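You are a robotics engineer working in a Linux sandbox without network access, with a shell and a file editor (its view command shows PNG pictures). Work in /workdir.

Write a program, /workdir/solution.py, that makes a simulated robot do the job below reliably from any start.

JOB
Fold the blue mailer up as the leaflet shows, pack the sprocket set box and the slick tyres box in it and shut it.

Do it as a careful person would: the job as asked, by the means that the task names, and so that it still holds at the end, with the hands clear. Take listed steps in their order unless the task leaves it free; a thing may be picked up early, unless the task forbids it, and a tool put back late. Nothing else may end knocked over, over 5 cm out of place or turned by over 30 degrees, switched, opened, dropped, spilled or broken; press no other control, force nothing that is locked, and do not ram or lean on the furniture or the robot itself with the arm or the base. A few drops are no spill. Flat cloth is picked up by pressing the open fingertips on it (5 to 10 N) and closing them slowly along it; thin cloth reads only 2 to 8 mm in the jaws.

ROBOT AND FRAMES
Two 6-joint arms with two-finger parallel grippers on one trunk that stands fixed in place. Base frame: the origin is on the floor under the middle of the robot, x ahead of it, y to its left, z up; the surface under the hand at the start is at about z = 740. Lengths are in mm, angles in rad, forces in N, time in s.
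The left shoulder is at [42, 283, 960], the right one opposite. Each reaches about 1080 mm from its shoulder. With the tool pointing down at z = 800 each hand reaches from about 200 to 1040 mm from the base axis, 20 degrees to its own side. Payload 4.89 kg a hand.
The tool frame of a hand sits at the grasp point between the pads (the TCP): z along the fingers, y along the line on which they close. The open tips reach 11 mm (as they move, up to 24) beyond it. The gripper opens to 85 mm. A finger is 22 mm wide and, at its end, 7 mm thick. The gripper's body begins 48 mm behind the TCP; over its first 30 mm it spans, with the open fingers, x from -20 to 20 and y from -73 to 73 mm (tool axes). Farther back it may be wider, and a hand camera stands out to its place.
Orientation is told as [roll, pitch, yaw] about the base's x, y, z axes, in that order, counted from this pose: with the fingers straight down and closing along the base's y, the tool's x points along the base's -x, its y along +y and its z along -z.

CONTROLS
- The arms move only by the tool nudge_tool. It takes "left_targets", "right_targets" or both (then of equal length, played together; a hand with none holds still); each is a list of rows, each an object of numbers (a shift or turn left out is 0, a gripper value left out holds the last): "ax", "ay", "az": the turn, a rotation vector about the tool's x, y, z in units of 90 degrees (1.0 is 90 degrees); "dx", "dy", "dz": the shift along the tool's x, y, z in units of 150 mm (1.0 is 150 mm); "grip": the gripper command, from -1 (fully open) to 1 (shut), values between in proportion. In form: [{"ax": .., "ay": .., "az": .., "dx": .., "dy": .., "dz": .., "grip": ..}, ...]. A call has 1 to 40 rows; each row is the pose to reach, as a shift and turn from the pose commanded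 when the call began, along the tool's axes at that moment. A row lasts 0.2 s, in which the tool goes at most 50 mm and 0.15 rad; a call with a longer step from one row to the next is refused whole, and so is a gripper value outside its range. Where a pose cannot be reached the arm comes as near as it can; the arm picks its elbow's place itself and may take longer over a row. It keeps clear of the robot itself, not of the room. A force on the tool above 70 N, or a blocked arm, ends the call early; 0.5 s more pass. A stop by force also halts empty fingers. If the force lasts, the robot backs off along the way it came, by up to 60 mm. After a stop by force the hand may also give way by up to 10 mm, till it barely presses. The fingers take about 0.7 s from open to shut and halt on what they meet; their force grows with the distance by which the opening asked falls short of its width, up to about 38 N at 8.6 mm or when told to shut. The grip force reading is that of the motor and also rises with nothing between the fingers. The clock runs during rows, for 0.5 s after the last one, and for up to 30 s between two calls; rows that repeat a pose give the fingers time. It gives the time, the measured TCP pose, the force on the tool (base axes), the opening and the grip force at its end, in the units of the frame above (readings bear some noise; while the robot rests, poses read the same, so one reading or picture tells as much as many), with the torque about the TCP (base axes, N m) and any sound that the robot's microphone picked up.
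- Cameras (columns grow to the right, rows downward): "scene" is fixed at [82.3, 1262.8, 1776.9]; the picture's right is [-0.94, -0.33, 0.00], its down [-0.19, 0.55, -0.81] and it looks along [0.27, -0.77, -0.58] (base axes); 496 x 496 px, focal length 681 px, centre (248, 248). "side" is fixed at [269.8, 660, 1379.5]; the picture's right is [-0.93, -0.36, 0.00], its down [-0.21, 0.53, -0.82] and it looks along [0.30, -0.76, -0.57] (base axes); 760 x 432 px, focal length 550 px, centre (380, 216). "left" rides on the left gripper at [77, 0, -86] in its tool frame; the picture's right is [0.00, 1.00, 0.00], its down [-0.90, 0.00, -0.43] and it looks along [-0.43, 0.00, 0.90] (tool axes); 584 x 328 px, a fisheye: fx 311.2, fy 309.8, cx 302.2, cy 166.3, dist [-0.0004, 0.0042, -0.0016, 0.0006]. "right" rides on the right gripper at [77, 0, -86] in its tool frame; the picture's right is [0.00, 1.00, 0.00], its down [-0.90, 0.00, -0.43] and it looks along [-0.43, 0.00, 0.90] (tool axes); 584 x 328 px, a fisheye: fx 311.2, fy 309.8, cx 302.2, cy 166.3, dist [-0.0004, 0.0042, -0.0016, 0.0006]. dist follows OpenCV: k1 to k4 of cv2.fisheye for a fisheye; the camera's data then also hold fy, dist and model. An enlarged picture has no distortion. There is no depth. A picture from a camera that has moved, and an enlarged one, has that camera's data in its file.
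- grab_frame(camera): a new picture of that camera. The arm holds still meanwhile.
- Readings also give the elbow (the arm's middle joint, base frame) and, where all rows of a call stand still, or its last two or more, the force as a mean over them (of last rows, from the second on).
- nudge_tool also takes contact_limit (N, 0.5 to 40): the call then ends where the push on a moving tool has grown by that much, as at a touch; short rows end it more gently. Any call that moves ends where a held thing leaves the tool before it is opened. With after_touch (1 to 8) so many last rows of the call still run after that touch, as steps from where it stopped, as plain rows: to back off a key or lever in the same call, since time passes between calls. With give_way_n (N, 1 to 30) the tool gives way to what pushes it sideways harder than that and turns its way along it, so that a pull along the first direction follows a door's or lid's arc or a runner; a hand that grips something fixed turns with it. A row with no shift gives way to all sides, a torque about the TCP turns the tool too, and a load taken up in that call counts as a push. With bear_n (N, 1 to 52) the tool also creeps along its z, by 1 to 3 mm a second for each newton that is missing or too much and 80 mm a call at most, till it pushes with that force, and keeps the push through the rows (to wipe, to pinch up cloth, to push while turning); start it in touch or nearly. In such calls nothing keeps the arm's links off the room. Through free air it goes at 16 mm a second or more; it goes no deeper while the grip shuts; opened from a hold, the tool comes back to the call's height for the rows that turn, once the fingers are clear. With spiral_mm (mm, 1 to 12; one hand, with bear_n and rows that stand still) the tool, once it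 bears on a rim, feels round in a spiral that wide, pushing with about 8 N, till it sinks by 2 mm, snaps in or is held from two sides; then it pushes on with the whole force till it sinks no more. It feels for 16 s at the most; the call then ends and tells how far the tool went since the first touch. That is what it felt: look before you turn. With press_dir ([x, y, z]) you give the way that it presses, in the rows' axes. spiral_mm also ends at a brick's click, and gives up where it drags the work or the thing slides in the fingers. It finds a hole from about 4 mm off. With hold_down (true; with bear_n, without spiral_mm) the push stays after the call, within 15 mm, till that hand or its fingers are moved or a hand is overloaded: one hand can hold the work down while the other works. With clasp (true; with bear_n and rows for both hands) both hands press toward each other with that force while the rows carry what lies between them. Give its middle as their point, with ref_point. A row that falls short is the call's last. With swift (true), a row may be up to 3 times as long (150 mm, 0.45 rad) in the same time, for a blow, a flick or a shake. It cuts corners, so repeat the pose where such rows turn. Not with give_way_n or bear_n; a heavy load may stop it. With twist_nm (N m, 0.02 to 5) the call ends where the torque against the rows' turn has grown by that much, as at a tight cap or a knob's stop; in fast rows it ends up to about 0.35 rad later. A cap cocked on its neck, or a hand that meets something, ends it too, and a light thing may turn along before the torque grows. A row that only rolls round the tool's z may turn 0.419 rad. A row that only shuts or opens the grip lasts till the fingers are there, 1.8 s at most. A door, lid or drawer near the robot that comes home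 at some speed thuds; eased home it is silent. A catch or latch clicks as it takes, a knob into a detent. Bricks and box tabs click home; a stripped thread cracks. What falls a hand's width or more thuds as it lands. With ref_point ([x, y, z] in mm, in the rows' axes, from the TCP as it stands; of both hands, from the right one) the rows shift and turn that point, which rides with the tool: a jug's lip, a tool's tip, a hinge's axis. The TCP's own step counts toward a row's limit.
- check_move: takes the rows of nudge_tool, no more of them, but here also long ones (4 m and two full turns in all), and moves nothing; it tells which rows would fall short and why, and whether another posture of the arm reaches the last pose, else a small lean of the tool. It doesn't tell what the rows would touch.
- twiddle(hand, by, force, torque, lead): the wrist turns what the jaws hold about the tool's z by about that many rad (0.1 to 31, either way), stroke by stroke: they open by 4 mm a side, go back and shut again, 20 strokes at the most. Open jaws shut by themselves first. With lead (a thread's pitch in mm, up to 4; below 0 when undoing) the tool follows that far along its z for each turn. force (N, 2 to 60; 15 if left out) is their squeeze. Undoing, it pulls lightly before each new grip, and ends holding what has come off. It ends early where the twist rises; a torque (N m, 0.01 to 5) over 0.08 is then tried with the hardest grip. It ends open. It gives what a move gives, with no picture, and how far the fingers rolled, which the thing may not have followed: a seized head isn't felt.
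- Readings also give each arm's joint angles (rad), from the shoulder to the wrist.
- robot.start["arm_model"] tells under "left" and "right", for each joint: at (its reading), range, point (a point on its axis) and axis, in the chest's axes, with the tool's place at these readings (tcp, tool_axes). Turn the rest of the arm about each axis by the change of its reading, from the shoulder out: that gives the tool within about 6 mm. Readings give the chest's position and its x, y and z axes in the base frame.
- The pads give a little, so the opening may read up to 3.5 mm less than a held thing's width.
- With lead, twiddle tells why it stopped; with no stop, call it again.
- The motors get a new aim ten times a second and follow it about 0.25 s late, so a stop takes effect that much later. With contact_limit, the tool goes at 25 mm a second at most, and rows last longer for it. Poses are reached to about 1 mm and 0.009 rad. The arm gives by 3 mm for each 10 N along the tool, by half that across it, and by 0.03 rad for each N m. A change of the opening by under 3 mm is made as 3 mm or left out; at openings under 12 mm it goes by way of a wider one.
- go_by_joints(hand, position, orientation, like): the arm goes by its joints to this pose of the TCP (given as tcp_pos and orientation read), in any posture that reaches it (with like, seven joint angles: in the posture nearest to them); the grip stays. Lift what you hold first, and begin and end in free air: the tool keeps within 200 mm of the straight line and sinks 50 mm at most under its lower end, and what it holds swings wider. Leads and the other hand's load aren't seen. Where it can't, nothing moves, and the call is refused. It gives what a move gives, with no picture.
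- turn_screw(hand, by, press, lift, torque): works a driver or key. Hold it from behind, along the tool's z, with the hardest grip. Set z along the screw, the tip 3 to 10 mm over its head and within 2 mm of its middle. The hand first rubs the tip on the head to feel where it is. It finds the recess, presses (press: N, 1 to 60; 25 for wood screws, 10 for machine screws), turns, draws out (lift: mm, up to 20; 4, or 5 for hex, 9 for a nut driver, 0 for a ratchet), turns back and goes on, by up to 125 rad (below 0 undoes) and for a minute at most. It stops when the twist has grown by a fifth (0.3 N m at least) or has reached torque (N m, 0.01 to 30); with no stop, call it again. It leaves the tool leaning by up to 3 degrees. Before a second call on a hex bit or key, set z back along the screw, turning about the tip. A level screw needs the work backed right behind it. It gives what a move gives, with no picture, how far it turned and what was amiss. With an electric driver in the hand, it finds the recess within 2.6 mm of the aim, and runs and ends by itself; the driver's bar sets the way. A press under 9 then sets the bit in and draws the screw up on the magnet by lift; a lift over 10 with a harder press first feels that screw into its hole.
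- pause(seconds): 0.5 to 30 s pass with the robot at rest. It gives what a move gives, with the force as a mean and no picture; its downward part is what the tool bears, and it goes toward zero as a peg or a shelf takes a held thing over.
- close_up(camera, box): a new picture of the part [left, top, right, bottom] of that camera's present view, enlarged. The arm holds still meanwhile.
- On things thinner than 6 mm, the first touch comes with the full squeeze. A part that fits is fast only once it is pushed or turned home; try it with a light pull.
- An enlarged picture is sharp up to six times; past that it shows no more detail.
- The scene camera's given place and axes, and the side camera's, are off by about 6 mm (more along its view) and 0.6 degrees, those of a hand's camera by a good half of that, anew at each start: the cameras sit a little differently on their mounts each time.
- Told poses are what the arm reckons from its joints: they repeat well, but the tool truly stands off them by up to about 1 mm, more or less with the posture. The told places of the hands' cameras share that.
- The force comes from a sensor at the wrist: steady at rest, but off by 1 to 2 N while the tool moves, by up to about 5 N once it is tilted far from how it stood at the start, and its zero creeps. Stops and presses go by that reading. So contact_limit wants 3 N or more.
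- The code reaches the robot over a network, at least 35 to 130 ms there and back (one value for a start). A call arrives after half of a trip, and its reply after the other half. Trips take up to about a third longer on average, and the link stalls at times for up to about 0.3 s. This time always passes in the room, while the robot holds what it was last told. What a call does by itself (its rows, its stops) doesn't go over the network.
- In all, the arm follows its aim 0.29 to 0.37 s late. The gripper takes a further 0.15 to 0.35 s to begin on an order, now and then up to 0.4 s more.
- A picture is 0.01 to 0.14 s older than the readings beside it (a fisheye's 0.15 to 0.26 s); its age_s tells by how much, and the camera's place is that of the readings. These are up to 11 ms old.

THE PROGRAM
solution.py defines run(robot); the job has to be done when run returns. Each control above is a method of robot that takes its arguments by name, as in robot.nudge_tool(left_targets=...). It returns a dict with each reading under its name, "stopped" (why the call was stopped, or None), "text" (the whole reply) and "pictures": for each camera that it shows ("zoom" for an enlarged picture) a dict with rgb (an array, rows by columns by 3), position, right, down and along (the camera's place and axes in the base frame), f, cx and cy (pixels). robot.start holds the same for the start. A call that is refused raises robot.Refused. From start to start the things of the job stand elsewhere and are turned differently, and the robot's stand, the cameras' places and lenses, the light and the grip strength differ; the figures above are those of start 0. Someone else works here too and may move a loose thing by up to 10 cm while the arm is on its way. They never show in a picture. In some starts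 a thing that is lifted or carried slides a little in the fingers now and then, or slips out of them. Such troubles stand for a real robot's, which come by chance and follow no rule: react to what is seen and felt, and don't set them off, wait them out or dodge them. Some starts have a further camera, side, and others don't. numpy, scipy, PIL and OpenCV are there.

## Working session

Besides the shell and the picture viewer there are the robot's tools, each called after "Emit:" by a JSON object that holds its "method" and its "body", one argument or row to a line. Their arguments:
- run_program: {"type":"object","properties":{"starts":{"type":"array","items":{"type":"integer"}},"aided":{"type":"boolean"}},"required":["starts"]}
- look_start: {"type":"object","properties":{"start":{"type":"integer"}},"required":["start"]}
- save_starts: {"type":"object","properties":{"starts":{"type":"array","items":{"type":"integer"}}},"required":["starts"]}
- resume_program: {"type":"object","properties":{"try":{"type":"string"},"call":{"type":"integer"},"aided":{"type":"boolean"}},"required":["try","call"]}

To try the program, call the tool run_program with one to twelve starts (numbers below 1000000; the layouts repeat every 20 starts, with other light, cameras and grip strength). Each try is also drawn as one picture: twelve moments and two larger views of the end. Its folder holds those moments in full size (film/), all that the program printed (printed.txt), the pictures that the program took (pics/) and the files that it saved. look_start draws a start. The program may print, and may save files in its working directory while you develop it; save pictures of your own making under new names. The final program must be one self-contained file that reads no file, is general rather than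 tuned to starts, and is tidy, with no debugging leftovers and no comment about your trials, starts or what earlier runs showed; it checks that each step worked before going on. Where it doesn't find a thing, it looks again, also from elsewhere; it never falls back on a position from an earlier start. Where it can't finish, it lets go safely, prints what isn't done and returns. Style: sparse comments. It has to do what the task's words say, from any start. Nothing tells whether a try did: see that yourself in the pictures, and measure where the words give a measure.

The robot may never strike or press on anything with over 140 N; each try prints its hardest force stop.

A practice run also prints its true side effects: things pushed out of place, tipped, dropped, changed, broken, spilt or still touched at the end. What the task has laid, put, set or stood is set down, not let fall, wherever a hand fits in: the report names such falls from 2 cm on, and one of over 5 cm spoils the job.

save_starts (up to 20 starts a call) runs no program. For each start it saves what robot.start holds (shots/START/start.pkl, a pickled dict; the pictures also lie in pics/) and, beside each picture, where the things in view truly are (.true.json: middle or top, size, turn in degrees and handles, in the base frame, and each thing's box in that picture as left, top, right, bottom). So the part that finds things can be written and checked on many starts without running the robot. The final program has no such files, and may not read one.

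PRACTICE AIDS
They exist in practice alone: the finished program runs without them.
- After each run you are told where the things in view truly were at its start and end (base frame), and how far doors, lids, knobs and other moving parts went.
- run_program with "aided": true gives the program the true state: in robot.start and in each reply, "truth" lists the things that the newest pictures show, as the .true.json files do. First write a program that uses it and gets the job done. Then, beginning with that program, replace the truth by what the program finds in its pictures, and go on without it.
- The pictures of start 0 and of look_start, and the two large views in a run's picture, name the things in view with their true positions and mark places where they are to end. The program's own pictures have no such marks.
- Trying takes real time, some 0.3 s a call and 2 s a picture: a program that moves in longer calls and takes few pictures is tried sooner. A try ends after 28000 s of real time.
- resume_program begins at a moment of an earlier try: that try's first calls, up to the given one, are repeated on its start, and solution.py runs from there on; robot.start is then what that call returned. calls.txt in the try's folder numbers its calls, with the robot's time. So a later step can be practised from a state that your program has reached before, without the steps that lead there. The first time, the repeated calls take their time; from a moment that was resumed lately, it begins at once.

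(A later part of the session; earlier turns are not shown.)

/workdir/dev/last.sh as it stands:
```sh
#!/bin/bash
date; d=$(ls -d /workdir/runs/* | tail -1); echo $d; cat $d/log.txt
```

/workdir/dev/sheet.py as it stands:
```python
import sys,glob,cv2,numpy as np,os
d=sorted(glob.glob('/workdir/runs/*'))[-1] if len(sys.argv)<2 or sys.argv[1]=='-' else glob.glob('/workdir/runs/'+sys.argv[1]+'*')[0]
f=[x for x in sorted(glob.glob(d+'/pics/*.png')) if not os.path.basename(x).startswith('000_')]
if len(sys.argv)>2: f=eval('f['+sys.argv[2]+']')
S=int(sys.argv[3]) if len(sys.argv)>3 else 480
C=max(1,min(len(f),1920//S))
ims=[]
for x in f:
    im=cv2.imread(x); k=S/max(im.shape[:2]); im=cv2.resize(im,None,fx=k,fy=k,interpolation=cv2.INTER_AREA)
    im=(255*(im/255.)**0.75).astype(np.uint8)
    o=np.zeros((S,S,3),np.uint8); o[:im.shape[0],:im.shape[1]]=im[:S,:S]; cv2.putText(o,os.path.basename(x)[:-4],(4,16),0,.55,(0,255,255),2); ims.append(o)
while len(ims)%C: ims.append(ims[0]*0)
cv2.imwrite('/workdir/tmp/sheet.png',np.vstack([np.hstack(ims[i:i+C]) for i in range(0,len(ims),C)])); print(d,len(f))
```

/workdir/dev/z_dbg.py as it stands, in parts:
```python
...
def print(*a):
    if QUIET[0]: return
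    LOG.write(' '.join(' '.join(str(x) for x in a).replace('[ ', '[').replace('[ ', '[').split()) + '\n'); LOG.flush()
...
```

```bash
cd /workdir; dev/last.sh
```

```text
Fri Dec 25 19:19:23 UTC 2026
/workdir/runs/033_start0
see 0 175840 0.94 [449.9 -42.2 -61.3] err[-4.1 -0.2 0.7] FW-0/0 BW-2/-0 L1/-0 TF4/-0
see 0 191562 0.93 [449.9 -42.3 -61.6] err[-4.1 -0.3 0.4] FW1/0 BW-3/-0 L0/-0 TF3/-0
see 0 0 0.00 [453.9 -42. -61.6] err[-0.1 -0. 0.4]
mounts[-0.1 4.5 -0.7 -0.4 -0.2 0.1 0.2 1.3 -6.8 0. 0.2 -0.4] #9 t8 M[0 0 1] -0 0
sprocket set box[0.59, 0.41] #9 t8 M[0 0 1] -0 0
sprocket set box[0.86, 0.37] #12 t12 M[0 0 1] -0 0
box [601.4 252.3 0. ] err[-1.6 2.3 1. ]
slick tyres box[0.36, 0.91] #15 t14 M[0 0 1] -0 0
box [505.3 -318.1 -34. ] err[1.3 -1.1 -1. ]
goal[410. -15. -90.] #15 t14 M[0 0 1] -0 0
== Folding the front wall #15 t14 M[0 0 1] -0 0
see 0 71601 0.54 [453.9 -42. -61.6] err[-0.1 0. 0.4] FW-0/0 BW-0/-0 L1/-0 TF3/-0
touch-2.3 #21 t22 M[0 0 1] -0 0
touch-0.5 #24 t26 M[0 0 1] -0 0
bear #26 t30 L[51.9 -123.5 -0.1] F[-1 -12 2] R[63.2 29.6 6.4] F[-4 0 35] M[0 2 1] -0 0
a48 #27 t36 L[51.8 -104.5 45.2] F[-2 -11 7] M[1 3 1] -0 0 FW46
over #30 t49 L[-19.5 -14. 27.6] F[0 -2 10] R[63.5 30.3 6.4] F[-3 2 35] M[0 4 1] -1 0 FW150 LFE-42 RFE-42
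see 0 180636 0.95 [-9653, -21685, -20454] [456.7 -40.5 -62.4] err[0.7 0.5 0.6] FW87/87 BW-1/0 L1/0 TF0/-0
== Turning the blank #36 t58 M[0 -1 2] -1 0 FW87 LFE-20 RFE-20
see 0 95655 0.97 [456.3 -40.4 -62.4] err[0.3 0.6 0.6] FW87/87 BW-0/0 L1/0 TF1/-0
touch-0.6 #41 t67 M[1 0 2] -1 0
pinch #42 t69 R[-2. -53.1 2.8] F[0 0 0] g2.7 M[0 -2 2] -1 0 FW90
down #43 t73 R[-2.1 -53.7 2.8] F[0 -1 3] g2.7 M[0 -2 2] 0 0
see 0 179883 0.96 [408.4 -14.9 -89.9] err[0.4 0.1 0.1] FW87/88 BW-0/0 L1/0 TF1/-0
sprocket set box[0.27, 0.43] #48 t82 M[0 0 2] -0 0 FW88
sprocket set box[0.87, 0.41] #51 t84 M[0 0 2] -0 0
box [601.9 250.7 -1. ] err[-1.1 0.7 0. ]
slick tyres box[0.28, 0.91] #54 t87 M[0 0 2] -0 0
box [506.6 -318.8 -32.5] err[2.6 -1.8 0.5]
== Folding the back wall #54 t87 M[0 0 2] -0 0
see 0 85985 0.92 [407.5 -14.6 -89.8] err[-0.5 0.4 0.2] FW88/88 BW-0/0 L0/0 TF1/-0
touch-0.3 #59 t96 M[0 0 1] -0 0
pinch #60 t98 R[-0.5 -52.1 3.2] F[0 1 0] g2.7 M[0 0 2] -0 0 FW90
touch-1.4 #63 t104 M[0 0 2] -0 0
tipped #65 t113 L[-57.9 89.4 9.2] F[-1 -6 31] R[-0.2 6.2 94.9] F[0 0 -5] g2.7 M[0 29 48] -0 63 FW54 BW63 LOW2
flat #69 t122 R[-0.7 -52.6 3.6] F[1 1 1] g2.7 M[0 0 2] -0 0 FW90 BW28 LOW1
under #70 t125 L[-56.5 216.9 77.1] F[-1 0 -1] M[0 0 2] -0 0 BW32
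touch-0.7 #75 t137 M[1 -3 2] -0 0 FW87
held #76 t139 R[140.5 0. 2.2] F[-7 -1 36] g78.8 M[1 -3 2] -0 0
a52 #77 t140 L[-59.7 166. 121.2] F[-1 0 -1] M[1 -3 2] -0 0 BW48 L4 RIW2
a64 #78 t142 L[-65.8 106.6 82.3] F[-1 3 0] M[1 -3 2] -0 0 BW60 RWT-2
a76 #79 t143 L[-64.6 84.2 75.7] F[-1 3 0] M[1 -3 2] -0 0 BW71
a90 #80 t144 L[-59.2 63.2 75. ] F[0 3 -1] R[140.5 -0.2 2.2] F[-6 -2 37] g79.2 M[1 -3 2] -0 0 BW87
over #82 t152 L[-47.3 16.3 34.9] F[-3 3 7] R[140.7 -0.3 2.1] F[-6 -2 36] g79.2 M[1 -3 1] -0 0 BW144 L2 LBE-16 RBE-16
! 84 ['stopped in row 4 (right hand): the held thing left the tool; the commanded pose is now t
see 0 156644 0.87 [-117009, -117086, -111151] [404.8 -16.3 -90.1] err[-0.2 -0.3 -0.1] FW88/87 BW80/82 L4/1 TF-7/0
== Folding the left ears #88 t162 M[0 0 2] 0 0 BW82 LBE-4 RBE-4
see 0 82079 0.95 [404.4 -16.4 -89.8] err[-0.6 -0.4 0.2] FW88/87 BW80/82 L4/1 TF-2/0
touch-0.5 #93 t172 M[0 0 1] 0 0
pinch #94 t174 R[20.1 -51.7 6.7] F[0 0 0] g2.7 M[0 0 2] 0 0 FW90
ear #97 t186 L[-56.2 -27.3 32.9] F[0 1 0] R[20.2 -51.5 6.2] F[0 0 2] g2.7 M[0 0 2] 0 0 BW76 LFE157
ear #100 t200 L[-51.1 31.4 21. ] F[-1 -1 -1] R[20.2 -51.2 6. ] F[-1 1 8] g2.7 M[1 0 1] 0 0 BW69 LFE91 LBE152
see 0 184065 0.87 [-1997, -870, -2802] [405.3 -16.3 -89.9] err[0.3 0.7 0.1] FW88/88 BW68/70 L2/0 TF9/0
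== Folding the right ears #107 t212 M[1 0 1] -0 0 FW88 LBE88
see 0 95691 0.86 [406.3 -16.1 -90.1] err[1.3 0.9 -0.1] FW88/88 BW69/70 L1/0 TF-0/0
touch-0.8 #112 t221 M[1 0 1] -0 0
pinch #113 t224 L[-20.5 -51.5 6.5] F[0 0 0] g2.7 M[1 1 2] -0 0 FW90
ear #116 t236 L[-20.6 -51.3 6. ] F[-1 -1 10] g2.7 R[56.1 -27.8 32.9] F[1 1 1] M[1 1 1] -0 0 RFE159
ear #119 t250 L[-20.7 -51. 6. ] F[-3 -1 11] g3.1 R[46.1 34.9 21.3] F[-1 -1 1] M[0 1 2] -0 0 RFE92 RBE161
see 0 183805 0.86 [-1652, -865, -2681] [406.1 -15.7 -89.8] err[0.1 0.3 0.2] FW89/88 BW68/70 L2/0 TF1/0
== Rolling the right side wall #126 t262 M[0 0 1] -0 0 FW88 RBE93
see 0 92126 0.85 [406.4 -15.8 -89.9] err[0.4 0.2 0.1] FW89/88 BW69/70 L2/0 TF-0/0
astride #129 t268 L[-54.1 93.9 122. ] F[-1 0 -1] g85.3 M[0 0 1] -0 0
lid #131 t272 L[-53.9 58.7 122.7] F[-1 1 2] g2.7 M[0 -1 2] -0 0 BW85
tip #133 t277 L[-72. 58. 143.7] F[0 0 -2] g2.7 M[-2 0 27] -0 9 BW82 LOW2
down #135 t280 L[-53.9 61.1 122.4] F[-2 1 8] g2.7 R[196.2 -0.9 14.6] F[-1 1 0] M[0 -1 2] -0 0 BW86 L-2 LOW1 ROW11 RWT6 RIW5
a92 #136 t285 L[-53.7 60.9 122.4] F[-2 1 8] g3.1 R[87.8 -0.6 109.2] F[1 0 1] M[-1 -2 1] -0 0 ROW90
r45 #138 t290 R[81.8 -0.5 92.9] F[2 0 1] g60.5 M[-1 -2 2] -0 0 RWT35 RIW14
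r90 #139 t293 R[66. -0.8 61. ] F[0 1 2] g60.5 M[-1 -2 1] -0 0 RWT78 RIW12
down #140 t297 R[62.6 -1.1 28.1] F[0 0 2] g46.8 M[0 -2 2] -0 0 RWT97 RIW35
g14 #141 t299 R[75.3 0.1 19.9] F[-5 1 8] g19.5 M[0 -2 1] -0 0 RFE89 RBE89 RWT84 RIW83
shut #142 t301 R[80.6 0.2 19.9] F[3 1 11] g9.2 M[0 -2 1] -0 0 RWT72 RIW108
open #143 t303 R[80.7 0.1 20. ] F[0 0 0] g26.5 M[0 -2 2] -0 0 RWT78 RIW101
! 146 ['heard: click']
touch-0.0 #146 t308 M[0 -2 2] -0 0 RWT85 RIW95
seat #147 t311 R[76.8 -0.4 64.7] F[0 -4 22] M[0 -1 1] -0 0 RWT95 RIW85
see 0 121101 0.93 [-22206, -43031, -34445] [409. -14.7 -90.7] err[-0. 0.3 0.3] FW90/89 BW85/88 L3/-1 TF-2/0
== Rolling the left side wall #153 t319 M[0 0 1] -0 0 BW88
see 0 66106 0.96 [410. -15.2 -90.1] err[1. -0.2 0.9] FW89/89 BW86/88 L1/-1 TF-1/0
astride #156 t325 R[55.1 57. 119.9] F[-1 0 1] g84.8 M[0 0 1] -0 0
lid #158 t330 R[55.2 57. 119.8] F[-1 0 1] g2.7 M[0 0 1] -0 0
tip #160 t334 R[73.5 57.5 141.5] F[-1 0 1] g2.7 M[2 1 32] -0 8
down #162 t338 L[-196.6 -0.1 13.7] F[-1 0 -1] R[54.8 59.6 119.6] F[-2 2 9] g2.7 M[-1 -1 3] -0 1 L-3 LOW11 LWT6 LIW5
a92 #163 t343 L[-88.4 -0. 108.7] F[-1 0 0] R[55. 59.4 119.5] F[-1 0 10] g2.7 M[0 -1 3] 1 2 LBE89 LOW90
r45 #165 t348 L[-82.1 0.6 93. ] F[-1 -1 2] g60.5 M[0 -1 3] -0 2 LWT37 LIW13
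r90 #166 t350 L[-66.1 -0.2 61.8] F[0 0 2] g60.5 M[0 -1 3] -0 1 LWT80 LIW11
down #167 t355 L[-62.7 -0.1 28.3] F[0 0 3] g45.6 M[0 -1 2] -0 1 L-5 LWT98 LIW35
g14 #168 t357 L[-76.7 0.6 18.1] F[3 -1 5] g16.8 M[-1 0 1] -0 0 LWT76 LIW96
shut #169 t358 L[-80.3 0.8 17.8] F[-2 -1 6] g9.2 M[-1 0 1] -0 0 LWT71 LIW109
open #170 t361 L[-80.4 0.8 18. ] F[0 0 1] g26.5 M[0 0 2] -0 1 LWT78 LIW101
! 173 ['heard: click']
touch0.7 #173 t365 M[0 0 2] -0 1 LWT84 LIW95
seat #174 t368 L[-77.1 0.1 64.8] F[0 -6 21] M[0 0 2] -0 0 LWT94 LIW85
see 0 99495 0.93 [-6275, -26455, -18947] [414.7 -16.3 -89.1] err[1.7 0.7 -0.1] FW89/89 BW87/89 L2/-1 TF-2/0
sprocket set box[0.26, 0.43, 0.02] #180 t378 M[1 -2 1] 0 0 L-1
sprocket set box[0.87, 0.41, 0.12] #183 t380 M[1 -2 1] 0 0
box [603. 251.5 -1. ] err[0. 1.5 0. ]
== Packing the sprocket set box #186 t382 M[1 -2 1] 0 0
box0.88 #189 t386 L[-266.3 179.3 53.9] F[0 0 1] g76.0 M[1 -2 1] 0 0
box [603. 250. -1.] err[0. 0. 0.]
grip #192 t391 L[-265.4 179.1 -0.7] F[0 0 1] g49.1 M[1 -2 1] 0 0
see 0 49117 0.95 [414.3 -14.2 -89.7] err[1.3 2.8 -0.7] FW90/89 BW88/89 L0/-1 TF1/0
over #196 t397 L[-0.8 -9.7 75.8] F[0 0 0] g49.1 M[1 -2 1] 0 0
set #197 t401 L[-0.5 -9.2 2.1] F[0 0 1] g49.1 M[1 -2 1] 0 0
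see 0 78950 0.78 [414.5 -16.6 -89.2] err[1.5 0.4 -0.2] FW89/89 BW87/89 L2/-1 TF-2/0
sprocket set box[0.81] #202 t407 M[0 -1 1] 0 0
box [419. -15.1 -180.2] err[-0. 0.9 -1.2]
slick tyres box[0.9, 0.28] #202 t407 M[0 -1 1] 0 0
box [505.7 -317.4 -33. ] err[1.7 -0.4 0. ]
== Packing the slick tyres box #202 t407 M[0 -1 1] 0 0
box0.91 #205 t412 R[296.2 78.1 57.4] F[0 0 0] g72.5 M[0 -1 1] 0 0
box [507.2 -317.4 -31.5] err[3.2 -0.4 1.5]
grip #208 t417 R[296.2 79.2 2.7] F[0 1 0] g45.6 M[0 -1 1] 0 0
see 0 38881 0.80 [414.1 -18.6 -88.2] err[1.1 -1.6 0.8] FW90/89 BW88/89 L-0/-1 TF1/0
over #212 t422 R[0.3 -8.6 78.4] F[0 0 0] g45.6 M[0 -1 1] 0 0
set #213 t426 R[-0.3 -7.9 23.4] F[0 0 2] g45.6 M[0 -1 1] 0 0 FW89
see 0 75502 0.75 [414.5 -16.3 -89.1] err[1.5 0.7 -0.1] FW89/89 BW87/89 L2/-1 TF-1/0
slick tyres box[0.65] #218 t431 M[1 -1 1] 0 0
box [414.5 -16.3 -181.6] err[-0.5 -0.3 -1.6]
== Folding the right wing and the tuck flap #218 t431 M[1 -1 1] 0 0
see 0 40240 0.79 [414.7 -15.5 -89.8] err[1.7 1.5 -0.8] FW89/89 BW89/89 L-1/-1 TF1/0
astride #221 t437 L[-53.5 54. 122.2] F[0 0 0] g85.3 M[1 -1 1] 0 0
lid #223 t442 L[-53.8 54.1 122.1] F[-1 0 0] g2.7 M[0 1 1] 0 0
wing #227 t456 L[-54.3 54.2 122.2] F[-1 0 5] g2.7 R[45.5 48.7 97.2] F[0 -1 1] g14.1 M[0 2 2] 0 0 BW89 RLW161
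flap #231 t468 L[-54.1 53.9 122.2] F[-1 -1 5] g3.1 R[11.5 6.7 160.1] F[0 1 4] M[0 0 2] -1 1 L0 TF108 RLW93
see 0 87263 0.81 [-20490, -1916, -32624] [419.9 -15.7 -89.5] err[0.9 0.3 0.5] FW90/90 BW90/89 L-1/-1 TF61/61
== Folding the left wing #237 t477 M[0 -1 1] -1 0 TF61
see 0 43564 0.79 [419.6 -17.5 -89.1] err[0.6 -1.5 0.9] FW90/90 BW89/89 L0/-1 TF61/61
touch-4.9 #241 t484 M[0 -1 1] -1 0
side #242 t485 R[88.8 -4.2 58.8] F[0 -4 23] g46.0 M[0 -1 1] -1 0
wing #245 t498 L[-45.1 48.3 97.5] F[-2 -1 -1] g14.1 R[88.9 -4.2 58.5] F[2 -1 23] g45.6 M[0 -1 2] -1 1 L-2 LLW161
! 248 ['stopped in row 3 (right hand): the held thing left the tool; the commanded pose is now t
see 0 89263 0.82 [-1419] [420.4 -16. -89.4] err[1.4 0. 0.6] FW90/90 BW89/89 L-1/-1 TF60/61
== Shutting the lid #252 t508 M[0 -1 1] -1 0 LLW93
see 0 45975 0.85 [420. -17.2 -89.3] err[1. -1.2 0.7] FW90/90 BW89/89 L-0/-1 TF61/61
touch-4.6 #256 t514 M[0 -1 1] -1 0
side #257 t516 R[88.3 -4.5 59.1] F[-1 -1 23] g45.6 M[0 0 2] -1 0
l50 #259 t524 L[-11.6 -9.2 103.9] F[-1 -2 8] g44.1 R[88.5 -4.4 58.7] F[0 -1 22] g45.1 M[0 0 1] -1 0 L44 TF121
l66 #260 t526 L[-9.7 -13.2 83.3] F[-1 -1 9] g58.0 M[0 0 1] -1 0 L63 TF117
l90 #262 t532 L[-8.2 -31.6 61.9] F[-1 2 4] g72.9 R[88.5 -4.2 58.3] F[0 -1 21] g45.1 M[0 -1 1] 0 0 L90 TF89
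! 264 ['stopped in row 3 (right hand): the held thing left the tool; the commanded pose is now t
see 0 55120 0.92 [-135, -30319, -39320, -38337] [418.8 -15.3 -89.3] err[-0.2 -0.3 -0.3] FW90/89 BW90/91 L88/91 TF88/89
The mailer is folded, packed and shut.
```

View /workdir/runs/033_start0/film.png

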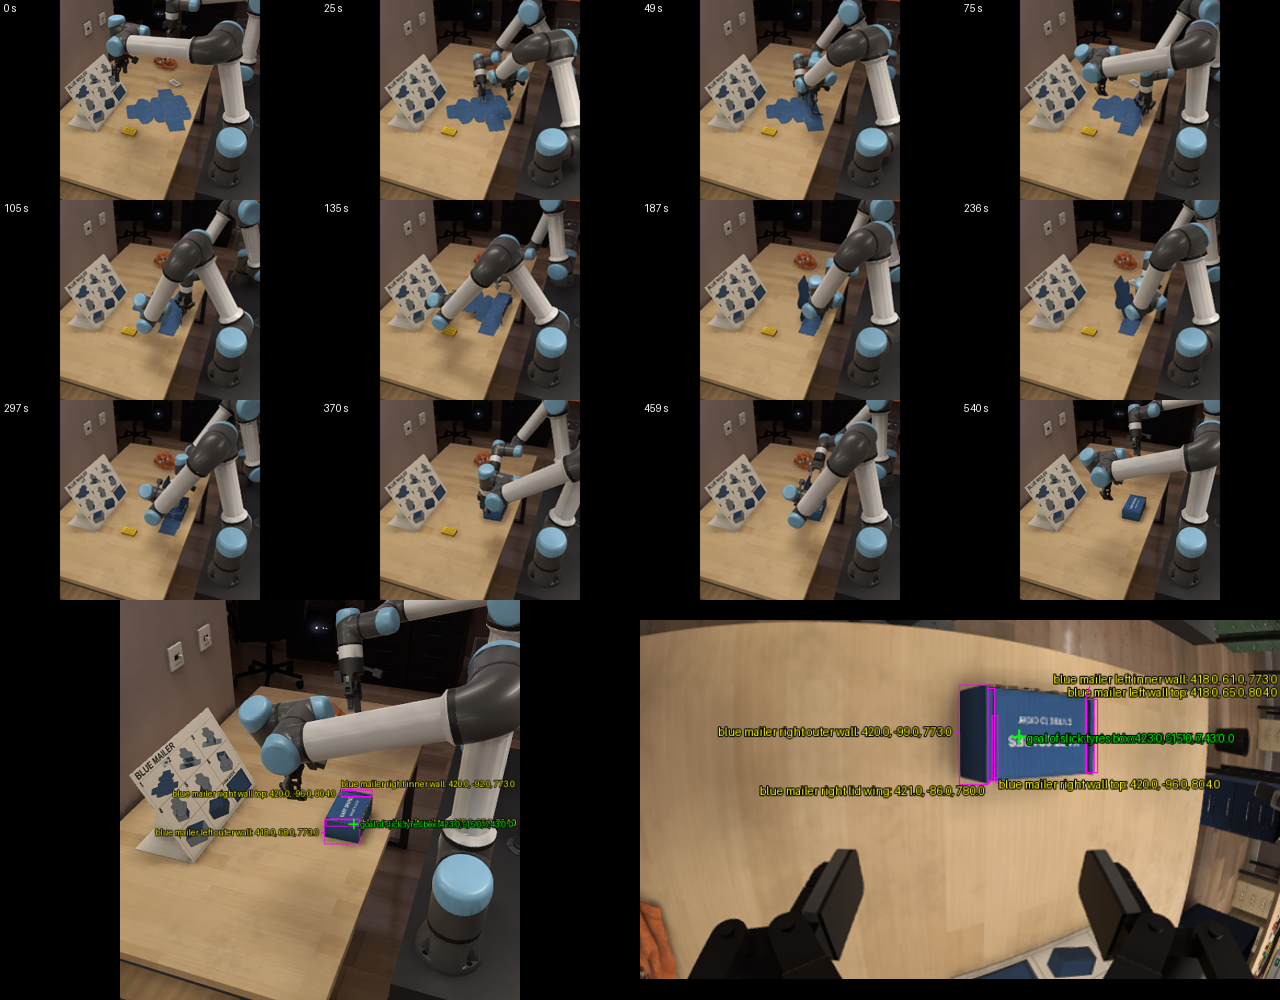

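```bash
cd /workdir; mkdir -p dev/v033; cp dev/a_bot.py dev/b_see.py dev/c_fold.py dev/d_finish.py dev/f_job.py dev/v033/; ls runs/033_start0 runs/033_start0/pics | head -80; cat runs/033_start0/printed.txt | tail
```

```text
runs/033_start0:
calls.txt
film
film.png
log.txt
pics
printed.txt
replies.pkl
solution.py

runs/033_start0/pics:
000_left.json
000_left.png
000_right.json
000_right.png
000_scene.json
000_scene.png
000_side.json
000_side.png
002_left.json
002_left.png
003_right.json
003_right.png
005_left.json
005_left.png
006_right.json
006_right.png
009_left.json
009_left.png
010_right.json
010_right.png
012_left.json
012_left.png
013_right.json
013_right.png
016_left.json
016_left.png
017_right.json
017_right.png
021_left.json
021_left.png
022_right.json
022_right.png
044_left.json
044_left.png
045_right.json
045_right.png
048_left.json
048_left.png
060_left.json
060_left.png
061_right.json
061_right.png
063_left.json
063_left.png
064_right.json
064_right.png
066_left.json
066_left.png
067_right.json
067_right.png
070_left.json
070_left.png
110_left.json
110_left.png
111_right.json
111_right.png
113_left.json
113_left.png
133_left.json
133_left.png
134_right.json
134_right.png
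136_right.json
136_right.png
155_left.json
155_left.png
156_right.json
156_right.png
159_right.json
```

```bash
cd /workdir; python3 - <<'E'
import json,glob
for f in glob.glob('shots/0/pics/*scene*.true.json'):
    d=json.load(open(f)); d=d if isinstance(d,list) else d.get('things',d)
    for t in d:
        if 'inside' in t['name'] or 'box' in t['name'] or t['name']=='blue mailer': print(t)
E
ls runs/033_start0/pics/*.png | wc -l; python3 dev/sheet.py - '2:14' 480; python3 - <<'E'
import cv2,numpy as np
im=cv2.imread('/workdir/tmp/sheet.png'); cv2.imwrite('/workdir/tmp/sheet.png',np.vstack([im[k*480:k*480+272] for k in range(3)]))
E
```

```text
{'name': 'blue mailer', 'centre': [454.0, -42.0, 741.0], 'size': [166.0, 103.0, 3.0], 'yaw': -62.0, 'tilt': 0, 'foot_top_z': [740.0, 743.0], 'box': [248, 247, 301, 290]}
{'name': 'sprocket set box', 'centre': [603.0, 250.0, 749.0], 'size': [78.0, 50.0, 18.0], 'yaw': -1.0, 'tilt': 0, 'foot_top_z': [740.0, 758.0], 'box': [151, 313, 192, 340]}
{'name': 'blue mailer inside', 'top': [457.0, -40.0, 743.0], 'size': [122.0, 76.0], 'yaw': -62.0}
{'name': 'slick tyres box', 'centre': [504.0, -317.0, 749.0], 'size': [84.0, 46.0, 18.0], 'yaw': -33.0, 'tilt': 0, 'foot_top_z': [740.0, 758.0], 'box': [269, 196, 301, 219]}
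61
/workdir/runs/033_start0 12
```

View /workdir/tmp/sheet.png

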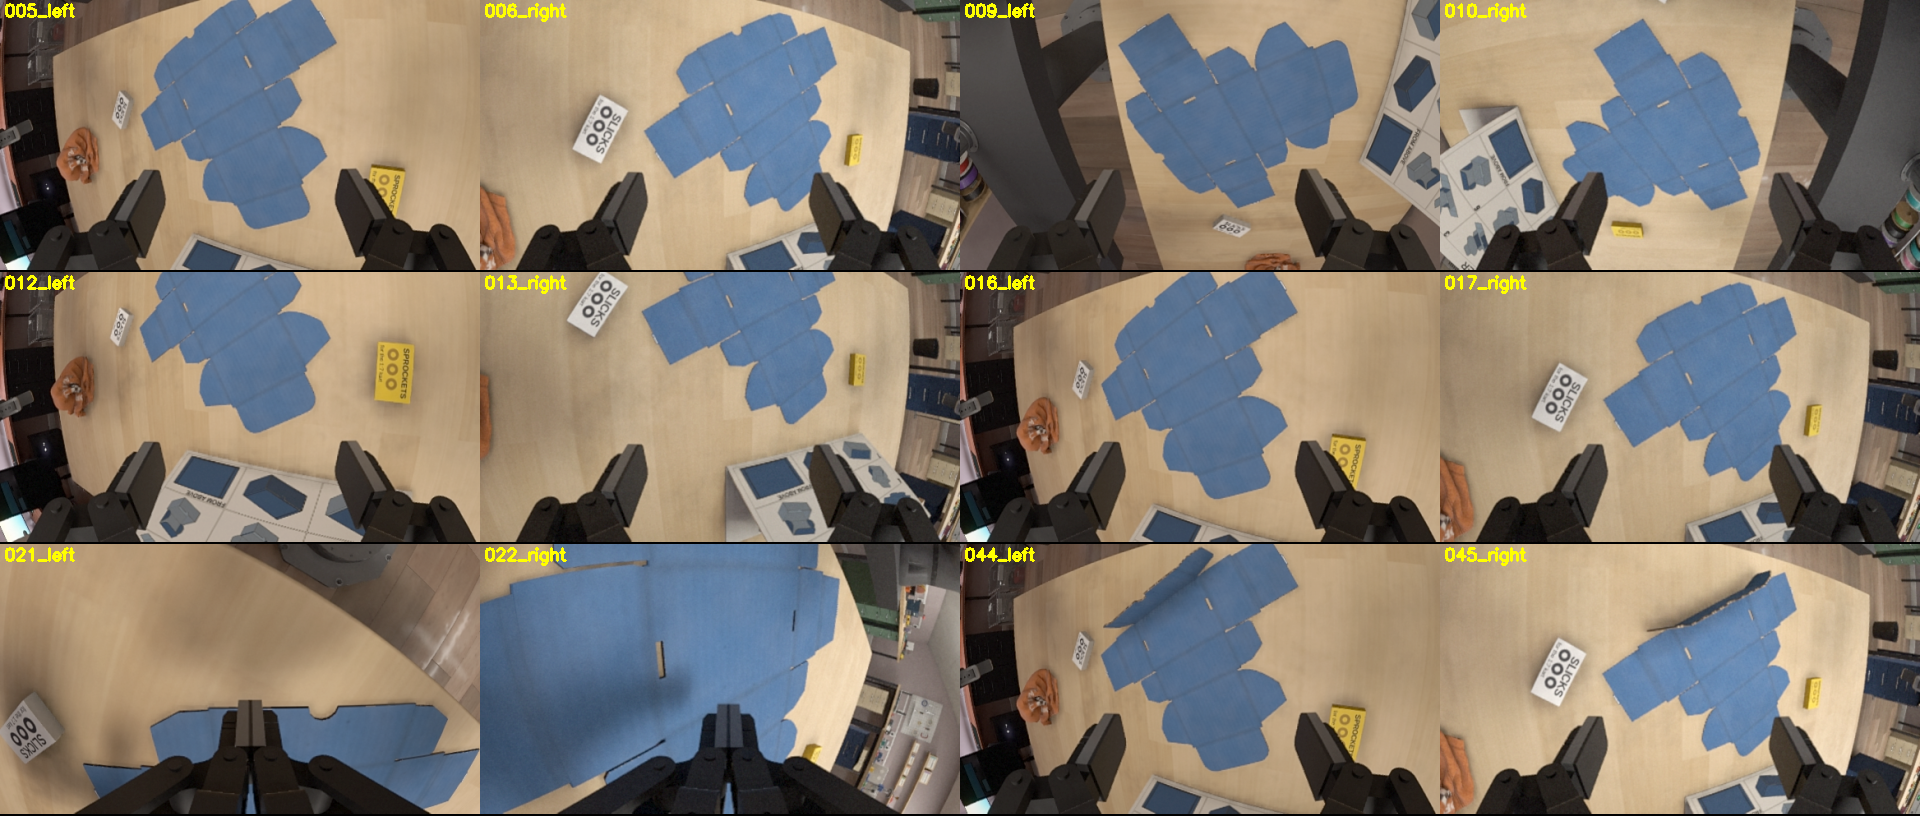

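```bash
cd /workdir; python3 dev/sheet.py - '-16:' 480; python3 - <<'E'
import cv2,numpy as np
im=cv2.imread('/workdir/tmp/sheet.png'); cv2.imwrite('/workdir/tmp/sheet.png',np.vstack([im[k*480:k*480+272] for k in range(4)]))
E
```

```text
/workdir/runs/033_start0 16
```

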